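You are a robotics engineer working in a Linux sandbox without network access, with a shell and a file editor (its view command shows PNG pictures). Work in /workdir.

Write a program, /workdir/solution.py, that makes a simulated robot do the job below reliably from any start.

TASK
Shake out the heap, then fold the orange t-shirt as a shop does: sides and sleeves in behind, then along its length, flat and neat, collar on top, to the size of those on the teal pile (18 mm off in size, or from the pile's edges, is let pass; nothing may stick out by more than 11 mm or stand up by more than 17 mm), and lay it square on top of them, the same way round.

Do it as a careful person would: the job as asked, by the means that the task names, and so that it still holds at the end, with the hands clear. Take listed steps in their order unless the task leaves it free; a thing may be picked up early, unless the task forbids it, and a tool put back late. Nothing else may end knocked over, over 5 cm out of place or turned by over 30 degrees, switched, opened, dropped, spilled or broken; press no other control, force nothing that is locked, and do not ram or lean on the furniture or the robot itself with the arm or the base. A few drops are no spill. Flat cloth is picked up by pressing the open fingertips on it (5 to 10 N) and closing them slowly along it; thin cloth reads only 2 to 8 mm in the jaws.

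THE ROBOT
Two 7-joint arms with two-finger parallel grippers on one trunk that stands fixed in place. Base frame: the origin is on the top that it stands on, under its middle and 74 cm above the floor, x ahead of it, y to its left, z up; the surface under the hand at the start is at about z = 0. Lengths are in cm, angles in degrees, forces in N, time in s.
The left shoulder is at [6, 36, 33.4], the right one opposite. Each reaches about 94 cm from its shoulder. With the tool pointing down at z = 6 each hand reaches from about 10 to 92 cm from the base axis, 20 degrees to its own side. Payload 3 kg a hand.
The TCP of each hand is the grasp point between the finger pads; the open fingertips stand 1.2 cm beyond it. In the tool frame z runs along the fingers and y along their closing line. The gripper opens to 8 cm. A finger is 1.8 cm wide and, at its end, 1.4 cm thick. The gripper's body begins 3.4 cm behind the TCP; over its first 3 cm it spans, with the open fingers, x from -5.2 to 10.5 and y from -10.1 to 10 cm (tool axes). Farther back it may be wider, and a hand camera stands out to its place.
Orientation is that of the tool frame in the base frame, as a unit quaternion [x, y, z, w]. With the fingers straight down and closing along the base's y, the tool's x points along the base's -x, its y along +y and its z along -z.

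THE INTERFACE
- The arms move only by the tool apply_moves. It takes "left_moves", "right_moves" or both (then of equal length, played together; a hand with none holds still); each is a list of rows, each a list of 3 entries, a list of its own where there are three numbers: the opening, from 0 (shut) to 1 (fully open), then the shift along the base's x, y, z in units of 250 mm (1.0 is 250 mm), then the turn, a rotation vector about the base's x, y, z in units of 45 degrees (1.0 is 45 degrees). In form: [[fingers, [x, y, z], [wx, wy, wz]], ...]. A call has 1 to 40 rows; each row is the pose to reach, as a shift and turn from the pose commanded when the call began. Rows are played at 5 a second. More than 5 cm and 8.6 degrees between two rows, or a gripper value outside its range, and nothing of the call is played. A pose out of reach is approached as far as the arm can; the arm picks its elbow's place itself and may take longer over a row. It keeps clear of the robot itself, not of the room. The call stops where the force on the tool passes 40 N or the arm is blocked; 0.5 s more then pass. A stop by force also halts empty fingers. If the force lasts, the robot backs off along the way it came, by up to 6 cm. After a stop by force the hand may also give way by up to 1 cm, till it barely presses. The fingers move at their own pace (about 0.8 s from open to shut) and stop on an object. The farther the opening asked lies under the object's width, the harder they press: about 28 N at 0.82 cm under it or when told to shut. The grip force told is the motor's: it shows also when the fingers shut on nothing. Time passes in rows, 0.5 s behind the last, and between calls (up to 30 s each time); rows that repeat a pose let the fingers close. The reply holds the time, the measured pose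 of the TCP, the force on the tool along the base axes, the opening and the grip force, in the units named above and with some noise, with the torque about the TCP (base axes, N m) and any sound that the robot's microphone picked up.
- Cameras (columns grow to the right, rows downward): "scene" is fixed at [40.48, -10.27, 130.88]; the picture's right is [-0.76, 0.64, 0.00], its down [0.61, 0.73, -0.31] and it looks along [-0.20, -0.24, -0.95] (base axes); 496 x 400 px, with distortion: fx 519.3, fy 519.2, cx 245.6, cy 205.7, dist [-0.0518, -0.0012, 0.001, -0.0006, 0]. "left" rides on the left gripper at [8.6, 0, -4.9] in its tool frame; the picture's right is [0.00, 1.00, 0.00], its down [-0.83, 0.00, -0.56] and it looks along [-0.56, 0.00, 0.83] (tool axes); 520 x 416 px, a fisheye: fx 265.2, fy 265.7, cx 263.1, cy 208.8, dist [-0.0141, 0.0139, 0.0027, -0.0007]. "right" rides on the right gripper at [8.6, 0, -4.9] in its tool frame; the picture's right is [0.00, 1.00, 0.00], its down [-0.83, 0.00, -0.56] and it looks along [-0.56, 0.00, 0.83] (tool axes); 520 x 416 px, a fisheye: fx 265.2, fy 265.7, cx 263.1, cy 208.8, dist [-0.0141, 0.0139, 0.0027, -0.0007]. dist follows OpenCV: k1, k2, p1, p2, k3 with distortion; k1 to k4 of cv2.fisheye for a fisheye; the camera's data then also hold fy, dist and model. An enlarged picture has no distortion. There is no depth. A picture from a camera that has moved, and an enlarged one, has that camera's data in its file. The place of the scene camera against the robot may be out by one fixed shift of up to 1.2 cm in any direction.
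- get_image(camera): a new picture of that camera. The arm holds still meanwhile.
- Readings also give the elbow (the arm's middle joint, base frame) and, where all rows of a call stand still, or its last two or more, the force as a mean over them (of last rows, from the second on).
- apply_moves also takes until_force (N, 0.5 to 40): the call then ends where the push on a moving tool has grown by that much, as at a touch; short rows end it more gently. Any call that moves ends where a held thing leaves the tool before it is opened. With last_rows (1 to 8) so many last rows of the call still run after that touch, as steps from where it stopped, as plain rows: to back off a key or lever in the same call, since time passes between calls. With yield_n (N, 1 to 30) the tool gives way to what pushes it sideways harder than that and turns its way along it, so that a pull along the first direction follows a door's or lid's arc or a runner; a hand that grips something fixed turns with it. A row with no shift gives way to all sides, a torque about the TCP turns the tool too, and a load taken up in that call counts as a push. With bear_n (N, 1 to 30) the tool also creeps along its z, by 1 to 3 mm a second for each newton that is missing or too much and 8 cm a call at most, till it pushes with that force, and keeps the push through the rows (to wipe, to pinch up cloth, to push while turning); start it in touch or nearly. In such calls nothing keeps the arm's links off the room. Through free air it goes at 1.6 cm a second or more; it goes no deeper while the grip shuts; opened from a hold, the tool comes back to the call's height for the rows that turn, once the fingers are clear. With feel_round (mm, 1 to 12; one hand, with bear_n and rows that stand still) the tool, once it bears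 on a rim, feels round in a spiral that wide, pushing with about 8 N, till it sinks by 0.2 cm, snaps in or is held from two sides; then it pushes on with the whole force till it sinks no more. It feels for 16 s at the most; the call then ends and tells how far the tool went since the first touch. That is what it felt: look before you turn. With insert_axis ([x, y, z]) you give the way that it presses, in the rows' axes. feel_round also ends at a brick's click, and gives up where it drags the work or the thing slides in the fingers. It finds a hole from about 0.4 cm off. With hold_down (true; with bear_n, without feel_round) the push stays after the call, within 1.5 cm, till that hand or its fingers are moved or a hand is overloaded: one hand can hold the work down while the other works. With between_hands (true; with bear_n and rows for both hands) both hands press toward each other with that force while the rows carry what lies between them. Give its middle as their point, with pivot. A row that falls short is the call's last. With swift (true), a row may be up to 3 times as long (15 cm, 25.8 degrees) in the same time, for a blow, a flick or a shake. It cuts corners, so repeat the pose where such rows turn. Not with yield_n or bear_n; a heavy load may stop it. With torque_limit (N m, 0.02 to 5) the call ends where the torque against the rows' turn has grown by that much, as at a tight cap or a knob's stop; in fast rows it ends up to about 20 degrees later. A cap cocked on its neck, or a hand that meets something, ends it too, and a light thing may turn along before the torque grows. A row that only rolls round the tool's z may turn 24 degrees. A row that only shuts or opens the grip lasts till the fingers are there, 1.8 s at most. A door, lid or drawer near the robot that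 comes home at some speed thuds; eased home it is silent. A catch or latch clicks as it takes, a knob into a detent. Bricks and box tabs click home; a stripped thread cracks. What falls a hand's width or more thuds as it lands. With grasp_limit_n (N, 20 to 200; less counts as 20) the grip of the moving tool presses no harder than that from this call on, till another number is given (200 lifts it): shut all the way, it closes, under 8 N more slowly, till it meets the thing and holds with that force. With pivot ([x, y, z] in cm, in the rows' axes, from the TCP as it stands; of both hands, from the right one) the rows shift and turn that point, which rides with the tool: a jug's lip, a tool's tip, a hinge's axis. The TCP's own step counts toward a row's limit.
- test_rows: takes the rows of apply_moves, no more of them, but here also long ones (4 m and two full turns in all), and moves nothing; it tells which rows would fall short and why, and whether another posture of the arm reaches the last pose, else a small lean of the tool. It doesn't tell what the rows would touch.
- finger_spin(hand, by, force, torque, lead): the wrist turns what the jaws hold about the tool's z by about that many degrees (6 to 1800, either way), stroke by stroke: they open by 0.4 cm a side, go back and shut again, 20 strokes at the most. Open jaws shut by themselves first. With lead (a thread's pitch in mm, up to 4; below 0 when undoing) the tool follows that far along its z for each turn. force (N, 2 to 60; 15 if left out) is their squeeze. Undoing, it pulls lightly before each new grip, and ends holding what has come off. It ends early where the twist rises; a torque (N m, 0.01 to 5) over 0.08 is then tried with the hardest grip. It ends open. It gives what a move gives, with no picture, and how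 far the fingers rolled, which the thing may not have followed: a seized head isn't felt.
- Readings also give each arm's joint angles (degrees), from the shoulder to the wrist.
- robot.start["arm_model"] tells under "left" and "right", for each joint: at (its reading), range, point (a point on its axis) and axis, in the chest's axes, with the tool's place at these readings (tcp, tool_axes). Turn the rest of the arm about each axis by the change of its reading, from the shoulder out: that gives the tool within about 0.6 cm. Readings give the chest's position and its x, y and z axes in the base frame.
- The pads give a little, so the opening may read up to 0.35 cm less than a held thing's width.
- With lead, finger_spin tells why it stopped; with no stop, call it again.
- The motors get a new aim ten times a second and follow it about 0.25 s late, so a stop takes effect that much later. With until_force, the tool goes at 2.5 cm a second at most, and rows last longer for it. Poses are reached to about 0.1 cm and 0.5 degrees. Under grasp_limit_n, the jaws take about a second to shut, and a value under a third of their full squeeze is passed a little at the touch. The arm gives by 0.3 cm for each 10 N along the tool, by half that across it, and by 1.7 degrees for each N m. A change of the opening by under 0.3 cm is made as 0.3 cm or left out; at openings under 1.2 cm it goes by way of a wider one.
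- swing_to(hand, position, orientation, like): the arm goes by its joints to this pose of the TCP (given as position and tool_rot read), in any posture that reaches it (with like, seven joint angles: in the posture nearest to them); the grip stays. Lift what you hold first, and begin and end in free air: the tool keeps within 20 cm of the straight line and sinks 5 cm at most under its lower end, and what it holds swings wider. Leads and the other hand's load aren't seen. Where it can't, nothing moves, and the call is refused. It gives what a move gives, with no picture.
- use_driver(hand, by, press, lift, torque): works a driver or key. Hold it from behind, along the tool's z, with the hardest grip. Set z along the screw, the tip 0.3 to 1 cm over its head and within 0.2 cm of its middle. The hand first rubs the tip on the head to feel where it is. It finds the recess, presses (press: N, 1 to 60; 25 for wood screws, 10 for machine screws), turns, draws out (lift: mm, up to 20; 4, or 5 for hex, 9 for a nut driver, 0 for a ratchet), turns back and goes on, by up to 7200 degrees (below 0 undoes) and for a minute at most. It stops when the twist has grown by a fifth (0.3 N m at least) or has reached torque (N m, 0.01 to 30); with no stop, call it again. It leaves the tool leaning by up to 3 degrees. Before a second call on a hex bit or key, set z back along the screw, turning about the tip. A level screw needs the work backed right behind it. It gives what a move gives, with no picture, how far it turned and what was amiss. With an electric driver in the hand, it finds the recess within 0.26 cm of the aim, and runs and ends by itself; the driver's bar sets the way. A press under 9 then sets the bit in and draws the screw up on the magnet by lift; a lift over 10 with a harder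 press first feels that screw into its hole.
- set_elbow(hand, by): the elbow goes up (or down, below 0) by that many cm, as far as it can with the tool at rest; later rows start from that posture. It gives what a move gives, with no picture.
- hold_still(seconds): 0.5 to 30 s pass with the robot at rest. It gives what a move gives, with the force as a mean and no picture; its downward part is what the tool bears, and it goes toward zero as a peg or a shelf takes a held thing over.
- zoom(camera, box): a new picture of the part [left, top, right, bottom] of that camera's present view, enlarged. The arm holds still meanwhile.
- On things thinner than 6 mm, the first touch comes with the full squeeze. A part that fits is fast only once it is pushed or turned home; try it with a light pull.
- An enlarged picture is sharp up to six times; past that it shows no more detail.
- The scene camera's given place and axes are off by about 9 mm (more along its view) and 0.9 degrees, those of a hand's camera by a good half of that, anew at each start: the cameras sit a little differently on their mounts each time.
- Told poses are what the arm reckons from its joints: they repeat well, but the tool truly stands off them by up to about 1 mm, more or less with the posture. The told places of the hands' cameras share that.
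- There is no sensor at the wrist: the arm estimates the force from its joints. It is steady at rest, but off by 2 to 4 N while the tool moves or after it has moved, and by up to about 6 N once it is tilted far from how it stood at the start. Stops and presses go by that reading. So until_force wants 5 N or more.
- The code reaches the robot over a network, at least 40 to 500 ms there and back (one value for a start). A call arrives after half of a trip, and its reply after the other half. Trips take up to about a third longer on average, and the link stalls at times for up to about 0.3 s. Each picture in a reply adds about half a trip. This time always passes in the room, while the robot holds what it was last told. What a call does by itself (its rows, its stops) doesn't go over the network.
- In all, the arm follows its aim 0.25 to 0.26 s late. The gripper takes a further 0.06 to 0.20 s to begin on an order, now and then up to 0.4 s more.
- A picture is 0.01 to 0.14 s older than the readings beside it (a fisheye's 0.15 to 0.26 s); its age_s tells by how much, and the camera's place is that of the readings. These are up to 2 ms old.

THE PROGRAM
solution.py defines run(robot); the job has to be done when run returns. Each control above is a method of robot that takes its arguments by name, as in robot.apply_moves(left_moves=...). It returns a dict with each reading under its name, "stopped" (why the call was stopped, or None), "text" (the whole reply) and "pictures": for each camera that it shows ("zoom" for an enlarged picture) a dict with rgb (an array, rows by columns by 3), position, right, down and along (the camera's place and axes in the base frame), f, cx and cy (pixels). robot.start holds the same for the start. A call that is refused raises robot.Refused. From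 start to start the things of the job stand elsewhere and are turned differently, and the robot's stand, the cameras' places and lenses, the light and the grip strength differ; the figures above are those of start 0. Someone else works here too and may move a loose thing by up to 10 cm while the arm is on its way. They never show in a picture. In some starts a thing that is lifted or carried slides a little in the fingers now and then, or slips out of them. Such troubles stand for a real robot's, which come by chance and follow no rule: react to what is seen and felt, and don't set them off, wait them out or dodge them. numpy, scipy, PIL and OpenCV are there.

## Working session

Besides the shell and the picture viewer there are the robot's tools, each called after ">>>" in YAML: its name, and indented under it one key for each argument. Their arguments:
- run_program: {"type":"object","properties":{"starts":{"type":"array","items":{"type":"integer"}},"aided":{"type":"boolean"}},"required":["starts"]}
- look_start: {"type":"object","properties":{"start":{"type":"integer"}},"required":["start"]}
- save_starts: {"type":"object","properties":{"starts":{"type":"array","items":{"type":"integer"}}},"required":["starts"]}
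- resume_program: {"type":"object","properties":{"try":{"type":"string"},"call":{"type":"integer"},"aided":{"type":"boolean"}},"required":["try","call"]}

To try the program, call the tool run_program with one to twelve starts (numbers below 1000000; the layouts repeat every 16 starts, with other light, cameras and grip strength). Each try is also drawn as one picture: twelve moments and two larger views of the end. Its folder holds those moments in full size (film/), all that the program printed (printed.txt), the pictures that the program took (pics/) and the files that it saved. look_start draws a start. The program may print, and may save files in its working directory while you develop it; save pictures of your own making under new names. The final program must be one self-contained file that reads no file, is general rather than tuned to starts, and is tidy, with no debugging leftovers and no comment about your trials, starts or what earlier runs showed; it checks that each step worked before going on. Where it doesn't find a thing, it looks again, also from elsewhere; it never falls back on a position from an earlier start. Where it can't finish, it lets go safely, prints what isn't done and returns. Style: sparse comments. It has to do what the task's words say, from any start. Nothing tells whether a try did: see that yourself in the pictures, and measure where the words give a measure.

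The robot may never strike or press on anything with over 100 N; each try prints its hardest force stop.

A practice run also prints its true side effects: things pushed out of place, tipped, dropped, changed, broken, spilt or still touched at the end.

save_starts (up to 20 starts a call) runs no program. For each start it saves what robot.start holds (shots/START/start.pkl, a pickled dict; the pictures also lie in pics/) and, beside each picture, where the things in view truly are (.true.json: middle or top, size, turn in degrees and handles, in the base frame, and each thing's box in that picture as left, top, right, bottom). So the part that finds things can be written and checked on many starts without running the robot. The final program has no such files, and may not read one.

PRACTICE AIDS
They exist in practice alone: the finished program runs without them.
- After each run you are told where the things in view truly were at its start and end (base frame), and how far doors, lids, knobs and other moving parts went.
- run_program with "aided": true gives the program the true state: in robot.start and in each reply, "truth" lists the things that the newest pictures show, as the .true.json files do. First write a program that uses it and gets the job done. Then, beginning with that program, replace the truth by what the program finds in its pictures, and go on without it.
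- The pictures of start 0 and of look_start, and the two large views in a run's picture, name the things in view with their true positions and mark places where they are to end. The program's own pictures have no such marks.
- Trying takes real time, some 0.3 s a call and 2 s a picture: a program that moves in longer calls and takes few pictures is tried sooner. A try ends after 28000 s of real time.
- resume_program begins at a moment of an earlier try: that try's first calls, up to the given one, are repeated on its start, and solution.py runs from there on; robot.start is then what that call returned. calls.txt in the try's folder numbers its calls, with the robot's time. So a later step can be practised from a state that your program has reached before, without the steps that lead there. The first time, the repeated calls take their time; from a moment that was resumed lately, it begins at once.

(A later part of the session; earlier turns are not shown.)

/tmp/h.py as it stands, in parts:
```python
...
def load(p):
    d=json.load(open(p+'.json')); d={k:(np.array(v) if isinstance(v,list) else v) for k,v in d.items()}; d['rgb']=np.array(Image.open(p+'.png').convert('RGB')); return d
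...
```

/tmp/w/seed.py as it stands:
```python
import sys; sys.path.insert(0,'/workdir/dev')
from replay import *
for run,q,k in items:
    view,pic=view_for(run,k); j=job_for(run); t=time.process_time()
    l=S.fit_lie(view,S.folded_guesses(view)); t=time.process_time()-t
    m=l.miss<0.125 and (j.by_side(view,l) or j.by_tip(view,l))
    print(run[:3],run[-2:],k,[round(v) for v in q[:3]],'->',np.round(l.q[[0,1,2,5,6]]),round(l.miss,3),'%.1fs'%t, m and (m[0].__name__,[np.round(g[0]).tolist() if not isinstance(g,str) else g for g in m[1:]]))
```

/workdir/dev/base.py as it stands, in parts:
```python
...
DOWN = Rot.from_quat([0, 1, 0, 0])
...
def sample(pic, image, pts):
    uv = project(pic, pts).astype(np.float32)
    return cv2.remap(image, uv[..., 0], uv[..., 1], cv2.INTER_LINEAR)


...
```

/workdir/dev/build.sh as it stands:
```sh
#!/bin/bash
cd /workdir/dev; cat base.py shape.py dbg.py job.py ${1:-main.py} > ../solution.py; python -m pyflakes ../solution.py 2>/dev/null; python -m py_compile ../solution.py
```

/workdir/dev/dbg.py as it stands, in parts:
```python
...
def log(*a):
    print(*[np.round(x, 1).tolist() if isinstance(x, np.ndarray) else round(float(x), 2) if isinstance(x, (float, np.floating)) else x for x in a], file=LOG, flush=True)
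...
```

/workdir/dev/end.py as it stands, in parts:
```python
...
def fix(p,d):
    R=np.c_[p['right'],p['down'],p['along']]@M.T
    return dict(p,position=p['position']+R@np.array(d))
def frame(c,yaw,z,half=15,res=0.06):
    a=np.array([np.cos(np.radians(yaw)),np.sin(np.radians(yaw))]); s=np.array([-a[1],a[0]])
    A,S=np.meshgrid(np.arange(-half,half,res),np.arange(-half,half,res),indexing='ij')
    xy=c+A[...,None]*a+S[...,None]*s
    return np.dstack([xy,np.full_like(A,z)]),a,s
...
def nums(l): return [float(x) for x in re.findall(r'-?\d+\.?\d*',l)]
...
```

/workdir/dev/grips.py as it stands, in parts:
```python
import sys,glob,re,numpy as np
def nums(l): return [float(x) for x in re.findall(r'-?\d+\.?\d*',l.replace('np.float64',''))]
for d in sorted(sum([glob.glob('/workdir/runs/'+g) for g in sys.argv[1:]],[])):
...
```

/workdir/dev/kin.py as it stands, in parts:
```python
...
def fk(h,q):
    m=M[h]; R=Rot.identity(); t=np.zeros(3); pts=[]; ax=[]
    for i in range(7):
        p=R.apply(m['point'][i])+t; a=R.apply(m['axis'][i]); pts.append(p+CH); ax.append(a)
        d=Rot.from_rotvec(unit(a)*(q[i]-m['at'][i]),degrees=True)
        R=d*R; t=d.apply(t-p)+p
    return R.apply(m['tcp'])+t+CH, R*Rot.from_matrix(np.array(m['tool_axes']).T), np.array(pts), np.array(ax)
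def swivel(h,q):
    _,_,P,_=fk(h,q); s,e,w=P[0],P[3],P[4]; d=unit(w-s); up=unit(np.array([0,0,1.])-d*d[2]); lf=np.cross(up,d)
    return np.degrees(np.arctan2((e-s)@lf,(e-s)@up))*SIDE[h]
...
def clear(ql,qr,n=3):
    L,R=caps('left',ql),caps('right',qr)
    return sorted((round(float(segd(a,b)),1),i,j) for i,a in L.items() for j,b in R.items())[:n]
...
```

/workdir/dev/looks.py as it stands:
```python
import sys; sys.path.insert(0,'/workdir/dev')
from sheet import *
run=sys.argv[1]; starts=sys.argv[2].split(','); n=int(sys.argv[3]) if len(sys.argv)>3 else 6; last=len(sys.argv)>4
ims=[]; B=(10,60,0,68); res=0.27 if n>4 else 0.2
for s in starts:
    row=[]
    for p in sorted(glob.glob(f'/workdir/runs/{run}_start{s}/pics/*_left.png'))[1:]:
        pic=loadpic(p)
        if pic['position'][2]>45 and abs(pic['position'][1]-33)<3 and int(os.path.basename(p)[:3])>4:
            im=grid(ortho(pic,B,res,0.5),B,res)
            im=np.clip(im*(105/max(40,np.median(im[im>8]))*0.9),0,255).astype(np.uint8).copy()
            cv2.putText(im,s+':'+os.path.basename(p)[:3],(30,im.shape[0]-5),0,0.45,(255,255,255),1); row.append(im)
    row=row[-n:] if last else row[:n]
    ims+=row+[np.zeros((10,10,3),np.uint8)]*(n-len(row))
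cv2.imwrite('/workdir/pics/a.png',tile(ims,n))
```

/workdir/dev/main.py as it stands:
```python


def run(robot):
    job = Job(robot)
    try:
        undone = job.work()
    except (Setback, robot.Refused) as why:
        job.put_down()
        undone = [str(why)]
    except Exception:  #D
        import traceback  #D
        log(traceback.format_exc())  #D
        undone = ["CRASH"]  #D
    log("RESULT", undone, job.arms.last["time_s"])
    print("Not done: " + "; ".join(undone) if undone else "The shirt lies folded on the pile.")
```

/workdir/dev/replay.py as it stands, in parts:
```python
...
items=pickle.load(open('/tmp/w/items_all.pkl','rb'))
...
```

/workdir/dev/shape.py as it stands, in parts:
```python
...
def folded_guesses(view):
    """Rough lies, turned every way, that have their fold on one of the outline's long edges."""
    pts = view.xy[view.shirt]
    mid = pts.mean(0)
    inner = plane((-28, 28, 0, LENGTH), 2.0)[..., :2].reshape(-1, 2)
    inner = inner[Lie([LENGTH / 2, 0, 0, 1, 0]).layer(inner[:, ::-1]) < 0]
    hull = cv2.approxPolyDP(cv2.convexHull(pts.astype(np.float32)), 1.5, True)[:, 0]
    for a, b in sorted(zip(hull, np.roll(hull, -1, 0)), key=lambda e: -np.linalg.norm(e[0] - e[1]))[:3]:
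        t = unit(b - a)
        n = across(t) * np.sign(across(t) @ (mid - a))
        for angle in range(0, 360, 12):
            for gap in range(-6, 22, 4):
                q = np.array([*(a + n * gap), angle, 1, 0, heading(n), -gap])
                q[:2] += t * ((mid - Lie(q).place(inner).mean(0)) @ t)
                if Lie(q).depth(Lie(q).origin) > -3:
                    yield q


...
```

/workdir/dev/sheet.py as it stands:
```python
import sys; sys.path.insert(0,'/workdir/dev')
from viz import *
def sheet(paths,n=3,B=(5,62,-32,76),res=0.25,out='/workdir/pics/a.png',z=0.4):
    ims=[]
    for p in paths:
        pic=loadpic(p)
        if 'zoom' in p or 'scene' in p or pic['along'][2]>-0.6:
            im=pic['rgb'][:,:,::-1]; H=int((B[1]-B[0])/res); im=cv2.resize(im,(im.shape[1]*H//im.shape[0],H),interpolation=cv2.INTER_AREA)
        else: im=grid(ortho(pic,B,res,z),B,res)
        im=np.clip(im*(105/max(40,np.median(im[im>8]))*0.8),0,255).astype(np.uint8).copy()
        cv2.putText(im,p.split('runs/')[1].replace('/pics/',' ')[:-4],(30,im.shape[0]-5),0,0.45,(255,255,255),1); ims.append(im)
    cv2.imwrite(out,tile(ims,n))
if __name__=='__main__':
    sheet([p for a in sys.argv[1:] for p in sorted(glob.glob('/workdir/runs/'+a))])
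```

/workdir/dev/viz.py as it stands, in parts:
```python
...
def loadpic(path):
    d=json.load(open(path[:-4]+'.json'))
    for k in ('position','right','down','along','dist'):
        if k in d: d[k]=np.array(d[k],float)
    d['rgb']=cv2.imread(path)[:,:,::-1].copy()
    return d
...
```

View /workdir/runs/053_start77/film.png

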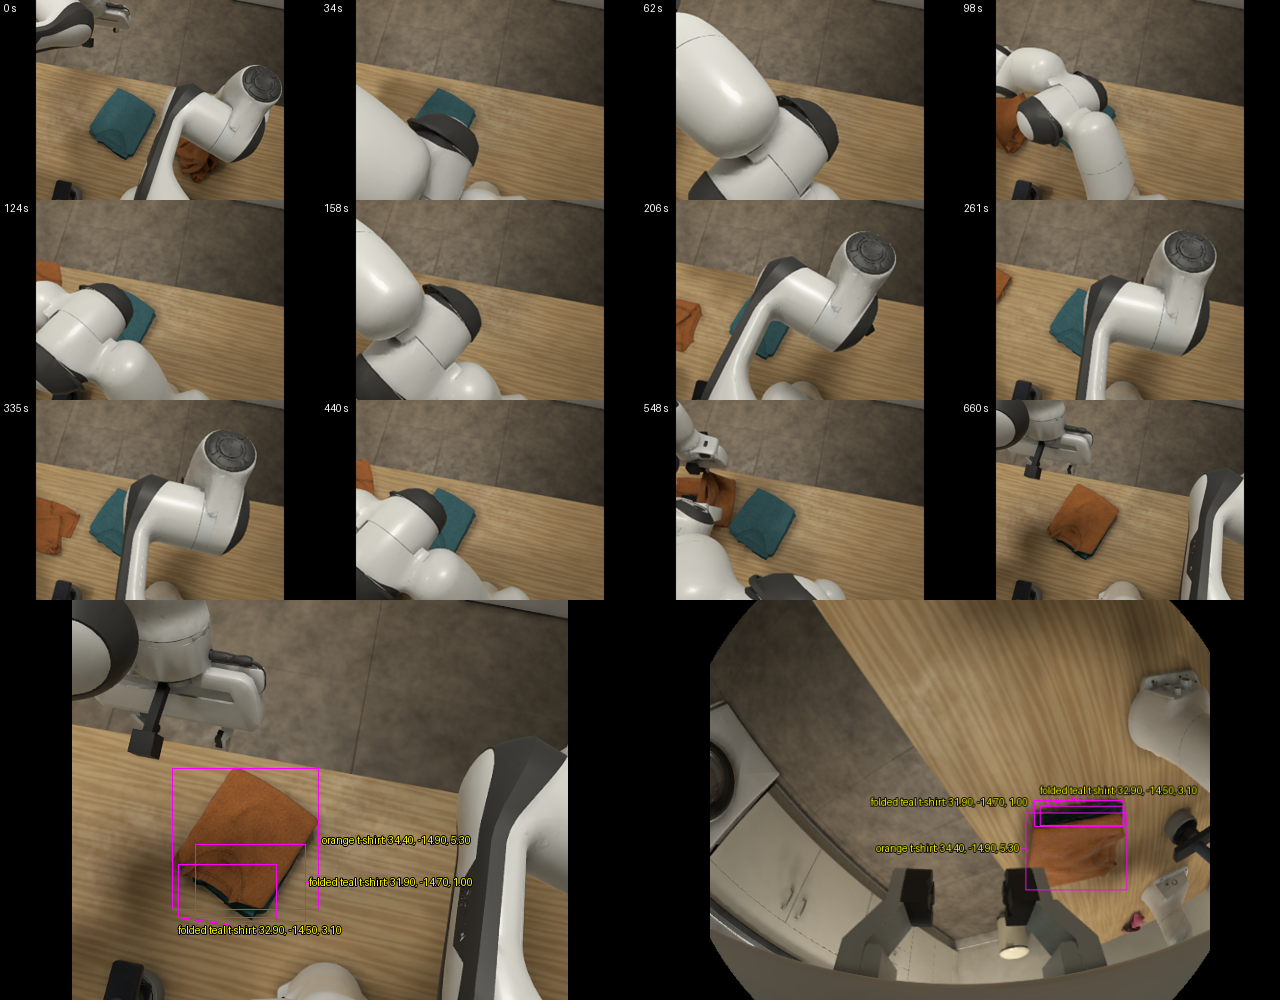

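```bash
cd /workdir; cat > /tmp/w/c.py <<'E'
import sys; sys.path.insert(0,'/workdir/dev')
from kin import *
for tag,l,r in [('77 stop',[-79.0, 17.1, 102.9, 145.6, -13.6, 49.9, -139.3],[77.1, 13.6, -6.6, 127.2, -16.2, 35.4, 78.5]),
 ('70 short',[-43.3, 13.0, 39.7, 153.1, -15.3, 30.1, -162.9],[76.7, 50.7, -3.3, 83.6, -13.1, 42.1, 77.9]),
 ('70 folded',[-44.1, 26.6, 45.1, 148.3, -35.9, 29.8, -139.9],[76.0, 45.0, -5.0, 100.0, -15.1, 31.4, 78.9]),
 ('67 folded',[-37.0, 30.5, 44.4, 142.4, -35.8, 32.2, -133.9],[76.3, 40.6, -8.0, 109.5, -13.2, 25.2, 74.8])]:
    print(tag,fk('left',l)[0].round(1),fk('right',r)[0].round(1),'sw',round(swivel('left',l)),round(swivel('right',r)),clear(l,r,4))
    for h,q in(('left',l),('right',r)):
        p,R,P,A=fk(h,q); print('   ',h,'elbow',P[3].round(0),'wrist',P[4].round(0),'ypr',(R*DOWN.inv()).as_euler('ZXY',degrees=True).round(0))
E
python /tmp/w/c.py; grep -h -A1 "^stroked" runs/053_start*/log.txt | grep -v "^--" | cut -c1-170; grep -h "^shoulders" runs/053_start*/log.txt; grep -l "SHORT" runs/05[13]_start*/log.txt | xargs grep -h -B1 "SHORT" | grep -A1 "^held" | cut -c1-200
```

```text
77 stop [42.5 17.2 18.6] [26.3 16.7 17.8] sw 17 -2 [(5.8, 'j6', 'w7'), (5.9, 'j6', 'w6'), (6.3, 'j6', 'j6'), (6.3, 'plate', 'w6')]
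    left elbow [15. 42. 64.] wrist [40. 23. 40.] ypr [-175.    0.  -12.]
    right elbow [ 10. -21.  62.] wrist [21.  8. 38.] ypr [  5.  -0. -12.]
70 short [42.7 35.6  6.7] [28.2 33.8  6.3] sw 8 -3 [(0.5, 'sh', 'j6'), (1.0, 'sh', 'plate'), (2.5, 'col', 'j6'), (2.8, 'col', 'plate')]
    left elbow [19. 41. 63.] wrist [39. 38. 29.] ypr [-174.    0.  -12.]
    right elbow [13. -7. 47.] wrist [23. 25. 26.] ypr [  6.  -0. -12.]
70 folded [43.4 29.1  3.5] [28.8 27.3  3.4] sw 19 -4 [(4.3, 'j6', 'w7'), (4.6, 'j6', 'w6'), (5.0, 'plate', 'w6'), (5.0, 'plate', 'w7')]
    left elbow [24. 45. 59.] wrist [41. 35. 25.] ypr [-174.    0.  -12.]
    right elbow [14. -9. 50.] wrist [24. 18. 23.] ypr [  6.  -0. -12.]
67 folded [45.9 24.6  3.4] [30.3 23.   3.4] sw 21 -5 [(4.8, 'j6', 'w7'), (5.4, 'plate', 'w7'), (5.6, 'j6', 'w6'), (6.0, 'plate', 'w6')]
    left elbow [26. 44. 58.] wrist [43. 31. 25.] ypr [-173.    0.  -12.]
    right elbow [ 13. -10.  52.] wrist [25. 14. 23.] ypr [  7.   0. -12.]
stroked real 2009 sim 249.1 L [42.5, 31.6, 7.0] 1.63 [2.0, -1.3, -0.5] R [31.9, 30.2, 7.0] 1.57 [-0.1, -0.6, -2.7] 
    joints [-54.3, 21.6, 54.8, 147.6, -22.4, 42.0, -151.4] [81.4, 46.0, -12.1, 94.1, -17.9, 33.6, 80.7]
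stroked real 2052 sim 235.6 L [41.8, 31.1, 6.9] 1.64 [1.0, -2.3, 0.1] R [31.0, 30.0, 7.0] 1.64 [1.7, -0.3, -2.3] 
    joints [-40.2, 15.8, 43.2, 149.2, -11.4, 39.8, -160.0] [79.3, 45.0, -9.1, 95.1, -21.2, 34.0, 83.8]
stroked real 4117 sim 523.4 L [41.2, 33.4, 7.0] 1.55 [-0.4, 0.4, 1.0] R [30.4, 32.6, 7.0] 1.58 [2.5, -0.1, -1.4] 
    joints [-5.4, 10.3, 8.5, 150.8, 1.2, 39.1, -174.1] [81.0, 49.1, -9.7, 87.4, -18.5, 38.8, 85.3]
stroked real 3079 sim 359.1 L [41.0, 31.6, 7.0] 1.55 [-1.0, 0.3, 1.6] R [30.3, 30.4, 7.0] 1.63 [-0.2, 0.3, -1.7] 
    joints [-33.4, 12.9, 36.7, 150.8, -7.0, 39.0, -163.6] [79.4, 45.2, -8.4, 94.5, -22.2, 34.8, 85.3]
stroked real 2192 sim 250.2 L [42.3, 33.3, 7.0] 1.54 [0.0, 1.0, 0.7] R [31.6, 32.3, 6.9] 1.63 [-0.6, 2.3, -2.6] 
    joints [-7.9, 11.6, 10.8, 148.8, 0.8, 39.7, -173.3] [80.2, 49.3, -9.9, 87.3, -18.0, 38.1, 83.8]
stroked real 2681 sim 319.7 L [41.2, 31.0, 7.0] 1.62 [0.5, -1.9, -0.7] R [30.5, 29.7, 6.9] 1.57 [-0.9, -0.8, 0.0] 
    joints [-36.2, 13.6, 39.9, 150.6, -7.8, 38.8, -161.5] [82.7, 44.8, -12.4, 96.6, -17.7, 32.5, 82.0]
stroked real 3162 sim 374.9 L [40.6, 31.2, 7.0] 1.64 [1.4, 1.1, -1.7] R [29.9, 30.0, 7.0] 1.61 [0.5, 2.8, -1.5] 
    joints [-30.3, 11.9, 34.6, 151.8, -5.2, 38.0, -164.0] [77.4, 44.4, -5.8, 95.4, -25.6, 35.0, 88.0]
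stroked real 4033 sim 561.6 L [41.5, 30.6, 7.0] 1.56 [0.3, -0.3, 0.3] R [30.8, 30.0, 7.0] 1.61 [1.6, -0.8, 0.6] 
    joints [-38.8, 15.0, 42.8, 149.8, -11.4, 39.3, -161.6] [76.4, 45.1, -5.2, 93.9, -24.9, 36.7, 88.6]
stroked real 1948 sim 231.9 L [41.8, 31.1, 7.0] 1.6 [0.0, -0.5, -1.5] R [31.2, 30.4, 7.0] 1.6 [-0.9, 0.3, -0.4] 
    joints [-39.0, 15.5, 42.4, 149.0, -11.7, 40.2, -161.5] [77.1, 46.0, -6.3, 92.5, -23.6, 37.1, 87.7]
stroked real 2131 sim 247.9 L [41.1, 31.0, 7.0] 1.62 [-0.2, 1.9, -0.5] R [30.4, 29.8, 7.0] 1.66 [0.2, 0.6, -1.1] 
    joints [-32.3, 12.9, 36.4, 150.7, -6.4, 38.5, -163.1] [75.6, 44.3, -4.3, 95.5, -27.1, 35.3, 87.9]
stroked real 5308 sim 682.5 L [41.4, 34.0, 7.0] 1.57 [-1.0, 0.6, -3.2] R [30.6, 33.1, 7.0] 1.63 [-0.8, 0.0, 0.1] 
    joints [-0.1, 10.3, 2.7, 150.5, 2.7, 39.0, -175.7] [80.4, 49.8, -9.2, 86.0, -18.9, 39.1, 85.0]
shoulders {'right': array([16.08066382, 15.43021163]), 'left': array([31.80823984, 14.36137741])} 7.88 7.88 []
shoulders {'right': array([16.22710069, 15.43535669]), 'left': array([31.70279877, 13.7523268 ])} 7.78 7.78 []
shoulders {'right': array([16.59539001, 15.04027273]), 'left': array([31.65080489, 11.97503621])} 7.64 7.64 []
shoulders {'right': array([16.08389988, 14.63784567]), 'left': array([30.73106893, 13.36105667])} 7.35 7.35 []
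shoulders {'right': array([16.98778033, 14.61537931]), 'left': array([32.10345971, 13.16351486])} 7.59 7.59 []
shoulders {'right': array([16.51855783, 15.05190777]), 'left': array([31.64783058, 12.95171613])} 7.63 7.63 []
shoulders {'right': array([16.16704318, 15.63081879]), 'left': array([31.36789923, 14.32487033])} 7.62 7.62 []
shoulders {'right': array([18.43086194, 14.82658649]), 'left': array([32.6243245, 12.5694388])} 7.16 7.16 []
shoulders {'right': array([17.58308003, 14.21520889]), 'left': array([33.12337317, 12.36330478])} 7.82 7.82 []
shoulders {'right': array([17.60640561, 15.64522216]), 'left': array([32.72497877, 13.76000522])} 7.61 7.61 []
shoulders {'right': array([17.66801411, 14.43350081]), 'left': array([32.68683934, 12.76934221])} 7.55 7.55 []
shoulders {'right': array([18.13803156, 14.99377142]), 'left': array([33.44876446, 14.57974982])} 7.66 7.66 []
shoulders {'right': array([16.75513698, 14.6417093 ]), 'left': array([31.85081989, 12.95773219])} 7.59 7.59 []
held {'left': array([-7.81588059,  3.86139669]), 'right': array([7.81588059, 4.62185854])}
SHORT real 1803 sim 227.6 L [42.5, 17.2, 18.5] 0.32 [0.4, -0.5, 0.9] R [26.4, 16.7, 17.9] 0.39 [1.5, -3.2, -1.3] stopped in row 9 (left hand): the force on the tool passed its limit a
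```

```bash
cd /workdir; cp /tmp/w/items_all.pkl /tmp/w/items_all_bak.pkl; python dev/lies.py 5 053_start69 053_start89 053_start70 053_start77; python -c "
import cv2; print(cv2.imread('/workdir/pics/a.png').shape)"; for s in 69 89; do grep -h "^lie\|^tip\|^MOVE\|^spread from\|^length\|^tail\|^span\|^taut" runs/053_start$s/log.txt | cut -c1-120 | tr '\n' ';' | sed 's/MOVE/\nMOVE/g; s/np.float64//g' ; echo; done
```

```text
(1272, 2120, 3)

MOVE spread 8.5;spread from right [34.3, -41.2] ((6.794647732812301), (16.0)) 0.4;length 45.2;tail [41.0, 33.0] [41.2, 31.2];span 35.2;taut 43.2 1.6;lie [33.3, 29.3, 265.2, 1.0, -0.0, -98.7, -12.0] miss 0.11;tip left [-16.0, 46.8];
MOVE spread 75.0;spread from left [15.8, 8.4] ((-265.32754559903725), (-14.0)) 0.4;length 50.0;tail [38.6, 13.6] [38.7, 15.4];span 40.0;taut 50.0 2.4;lie [36.9, 33.3, 10.1, 1.0, 0.0, 90.0, -16.1] miss 0.12;
MOVE spread 158.7;spread from right [48.7, 18.4] ((-43.04431860247695), (10.0)) 0.4;length 55.2;tail [31.1, 32.3] [32.1, 30.9];span 44.0;taut 60.0 2.6;lie [23.2, 43.9, 209.6, 1.0, -0.0, -13.3, -6.3] miss 0.05;tip right [25.5, 12.2];
MOVE spread 234.0;spread from right [45.4, 27.4] ((118.22615215737017), (0.0)) 0.4;length 56.4;tail [37.8, 31.5] [38.1, 29.7];span 44.0;taut 46.0 2.1;lie [6.7, 39.5, 176.1, 1.0, -0.0, 0.9, 7.9] miss 0.07;tip left [16.0, 46.8];
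MOVE spread 293.3;spread from left [46.0, 25.8] ((-184.0393323885342), (0.0)) 0.4;length 59.6;tail [28.3, 17.3] [29.1, 18.9];span 44.0;taut 58.0 1.8;lie [23.1, 36.7, 135.4, 1.0, -0.0, -4.6, -6.1] miss 0.04;
MOVE lay_open 369.8;span 33.12;taut 39.12 4.0;
MOVE flip 417.0;span 37.25;taut 43.25 3.0;

MOVE spread 8.0;spread from right [34.6, -40.5] ((18.26074991947182), (16.0)) 0.4;length 53.4;tail [45.5, 31.2] [45.4, 29.4];span 43.4;taut 51.4 1.7;lie [37.7, 32.1, 4.8, 1.0, -0.0, 80.8, -16.3] miss 0.12;
MOVE spread 83.5;spread from right [47.1, 15.2] ((-54.94554757506975), (10.0)) 0.4;length 60.2;tail [34.0, 25.1] [33.8, 23.3];span 44.0;taut 52.0 2.3;lie [24.0, 34.9, 218.3, 1.0, 0.0, -2.0, -7.2] miss 0.03;tip right [25.5, 12.2];
MOVE spread 150.9;spread from right [47.2, 22.2] ((129.12768791015563), (0.0)) 0.4;length 56.0;tail [40.7, 32.7] [40.8, 30.9];span 44.0;taut 52.0 1.8;lie [12.9, 43.0, 236.4, 1.0, 0.0, 6.2, -0.4] miss 0.23;
MOVE spread 213.2;spread from left [39.7, 40.1] ((-5.173347814258875), (10.0)) 0.4;length 56.2;tail [40.0, 18.1] [40.6, 19.8];span 44.0;taut 54.0 1.7;lie [17.6, 37.4, 127.6, 1.0, -0.0, -7.6, -1.8] miss 0.13;
MOVE spread 277.5;spread from right [24.1, 16.9] ((266.7874420852436), (10.0)) 0.4;length 54.0;tail [45.5, 30.7] [45.2, 28.9];span 44.0;taut 52.0 2.4;lie [16.8, 38.5, 132.6, 1.0, -0.0, -2.3, -1.6] miss 0.12;tip right [25.5, 12.2];
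MOVE spread 356.6;spread from right [22.4, 15.4] ((-26.918446471609315), (0.0)) 0.4;length 51.0;tail [32.4, 34.4] [33.0, 32.7];span 41.0;taut 47.0 2.9;lie [16.9, 33.7, 93.2, 1.0, 0.0, -3.1, -1.8] miss 0.11;tip right [-25.5, 12.2];
MOVE spread 426.0;spread from right [43.0, 23.6] ((4.0401318620923945), (0.0)) 0.4;length 58.6;tail [32.1, 28.4] [32.6, 26.7];span 44.0;taut 54.0 2.1;lie [23.0, 37.5, 129.5, 1.0, -0.0, -5.2, -7.0] miss 0.02;
MOVE lay_open 497.6;span 39.71;taut 45.71 3.8;
MOVE lay_open 537.3;span 39.96;taut 45.96 1.9;
MOVE flip 574.3;span 39.92;taut 43.92 1.8;
```

View /workdir/pics/a.png

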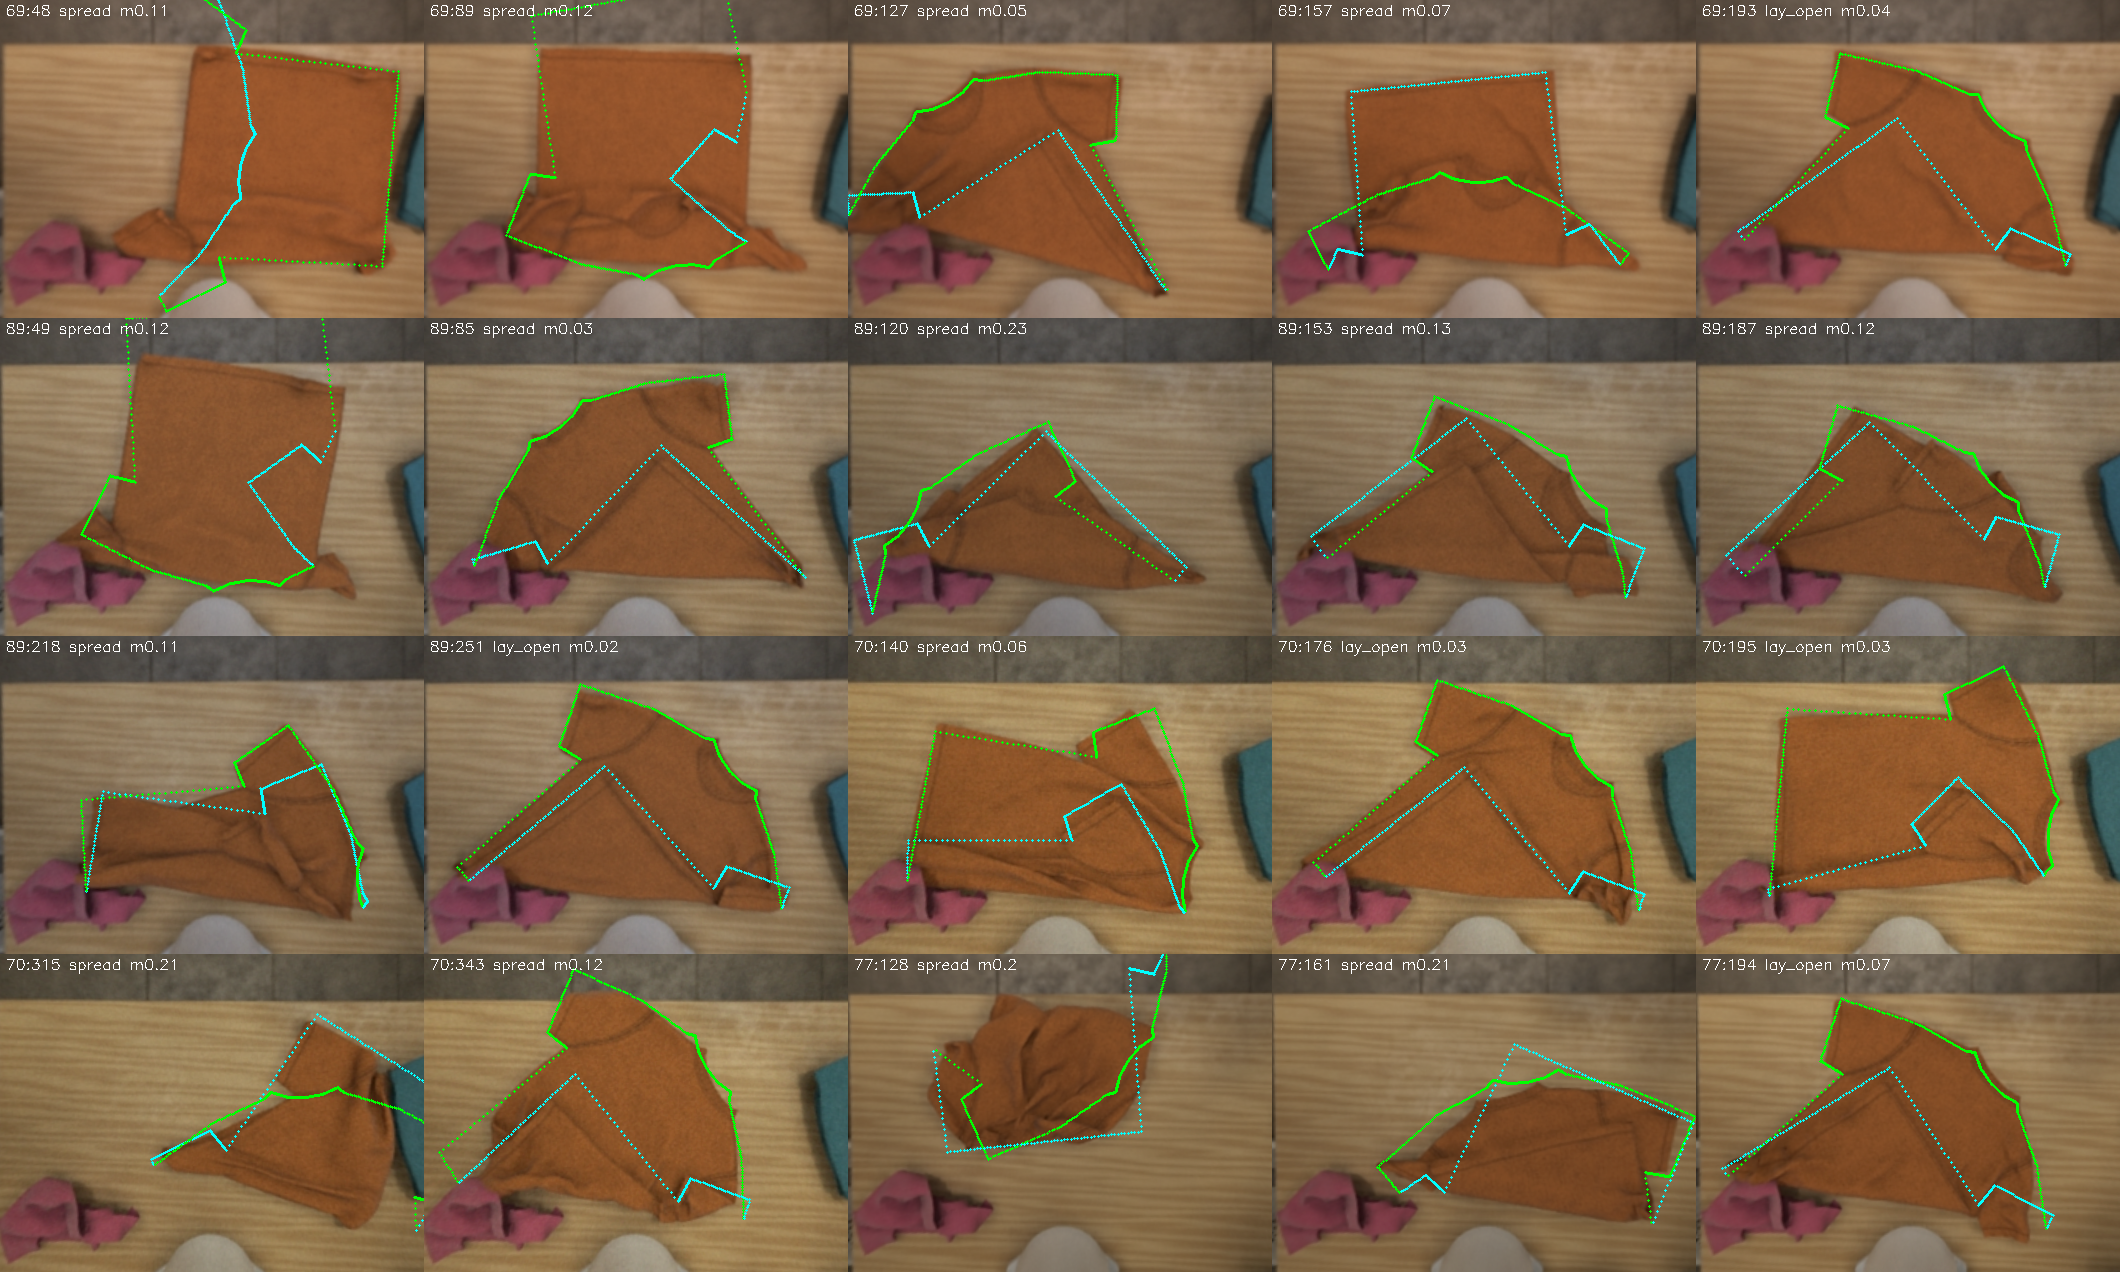

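```bash
cd /workdir; python - <<'E'
import pickle
a=pickle.load(open('/tmp/w/items_all_bak.pkl','rb')); b=pickle.load(open('/tmp/w/items.pkl','rb'))
pickle.dump(a+b,open('/tmp/w/items_all.pkl','wb'))
E
python /tmp/w/seed.py > /tmp/w/seed_old.txt
sed -i 's/for gap in range(-6, 22, 4)/for gap in range(-22, 22, 4)/' dev/shape.py; dev/build.sh main.py; python /tmp/w/seed.py > /tmp/w/seed_new.txt; paste -d'\n' /tmp/w/seed_old.txt /tmp/w/seed_new.txt | sed -E 's/ [0-9.]+s / /' | uniq -u; python dev/looks.py 053 70,71,74,76 7
```

```text
051 55 75 [39, 31, 339] -> [ 40.  31. 339. -93. -15.] 0.117 ('spread', ['right', [21.0, 13.0]])
051 55 75 [39, 31, 339] -> [  6.  33. 167.  -8.  12.] 0.101 ('spread', ['left', [49.0, 13.0]])
051 61 105 [13, 31, 205] -> [ 14.  30. 206.  10.   7.] 0.131 False
051 61 105 [13, 31, 205] -> [ 14.  30. 206.  10.   7.] 0.132 False
053 69 48 [33, 29, 265] -> [  33.   29.  266. -106.  -14.] 0.117 None
053 69 48 [33, 29, 265] -> [  3.  25. 185.  -1.  11.] 0.085 ('spread', ['left', [49.0, 38.0]])
053 69 89 [37, 33, 10] -> [  4.  36. 179.  -2.  12.] 0.043 ('spread', ['left', [49.0, 51.0]])
053 69 89 [37, 33, 10] -> [  3.  36. 179.  -2.  12.] 0.044 ('spread', ['left', [49.0, 51.0]])
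053 69 157 [7, 40, 176] -> [  7.  39. 175.   0.   8.] 0.062 ('spread', ['left', [46.0, 26.0]])
053 69 157 [7, 40, 176] -> [  7.  39. 176.   1.   8.] 0.064 ('spread', ['left', [46.0, 26.0]])
053 89 49 [38, 32, 5] -> [ 37.  32.   5.  81. -17.] 0.124 None
053 89 49 [38, 32, 5] -> [  3.  37. 178.  -6.  12.] 0.049 ('spread', ['left', [49.0, 48.0]])
```

View /workdir/pics/a.png

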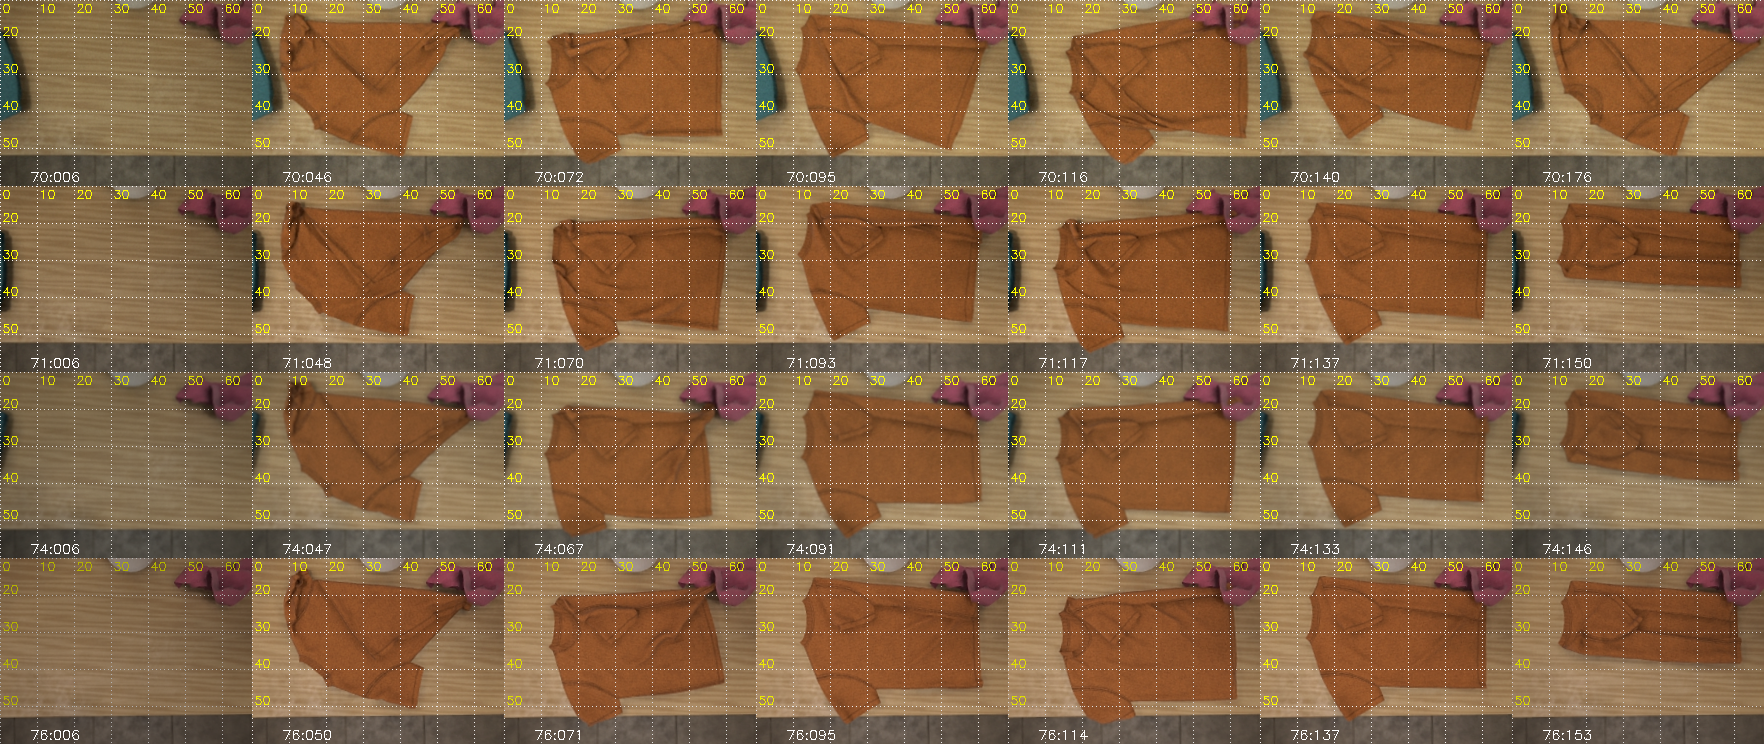

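```bash
cd /workdir; cat > /tmp/w/tl.py <<'E'
import sys; sys.path.insert(0,'/workdir/dev')
from end import *
ims=[]
for s in (68,72,76,79):
    run='/workdir/runs/053_start%d'%s
    L=open(run+'/log.txt').read().split('\n')
    m=[l for l in L if l.startswith('mount left [')]; d=np.array(nums(m[-1]))/10
    v=nums([l for l in L if l.startswith('pile [')][0]); c=np.array(v[:2]); yaw=v[4]-90
    z=sorted(glob.glob(run+'/pics/*_zoom.png'))
    for f,h in ((z[0],3.8),(z[-1],6.0)):
        a=fix(loadpic(f),d); P,ax,sd=frame(c,yaw,h,15,0.06); im=sample(a,a['rgb'],P)
        im=np.ascontiguousarray(np.clip(im*(110/np.median(im[150:350,150:350].max(2))),0,255).astype(np.uint8)[...,::-1])
        p=[int((15+k*((24.4,21.5)[i]/2))/0.06) for k in(-1,1) for i in (1,0)]; cv2.rectangle(im,p[:2],p[2:],(0,255,0),1)
        ims.append(im)
cv2.imwrite('/workdir/pics/a.png',np.vstack([np.hstack(ims[0::2]),np.hstack(ims[1::2])]))
E
python /tmp/w/tl.py; cat shots/0/pics/*scene*.true.json 2>/dev/null | head -80 || ls shots/0
```

```text
{"time_s": 0.0, "things": [{"name": "orange t-shirt", "centre": [26.2, -45.4, 3.6], "corners": [[36.2, -39.1, 1.0], [28.7, -34.8, 1.2], [14.8, -46.4, 0.5], [23.2, -55.2, 0.2]], "top_z": 13.2, "own_corners": [[26.6, -38.1, 0.3], [28.3, -46.6, 2.0], [16.1, -47.0, 0.1], [33.9, -40.0, 0.1]], "lies_open": 0.17, "neck": [21.4, -54.7, 0.3], "box": [164, 192, 236, 272]}, {"name": "folded teal t-shirt", "centre": [32.2, -9.6, 3.1], "size": [21.5, 24.4, 2.1], "yaw": 72.0, "tilt": 0, "foot_top_z": [2.1, 4.1], "box": [217, 300, 329, 411]}, {"name": "folded teal t-shirt", "centre": [31.2, -9.7, 1.0], "size": [21.5, 24.4, 2.1], "yaw": 69.0, "tilt": 0, "foot_top_z": [-0.2, 2.2], "box": [220, 299, 324, 353]}]}
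```

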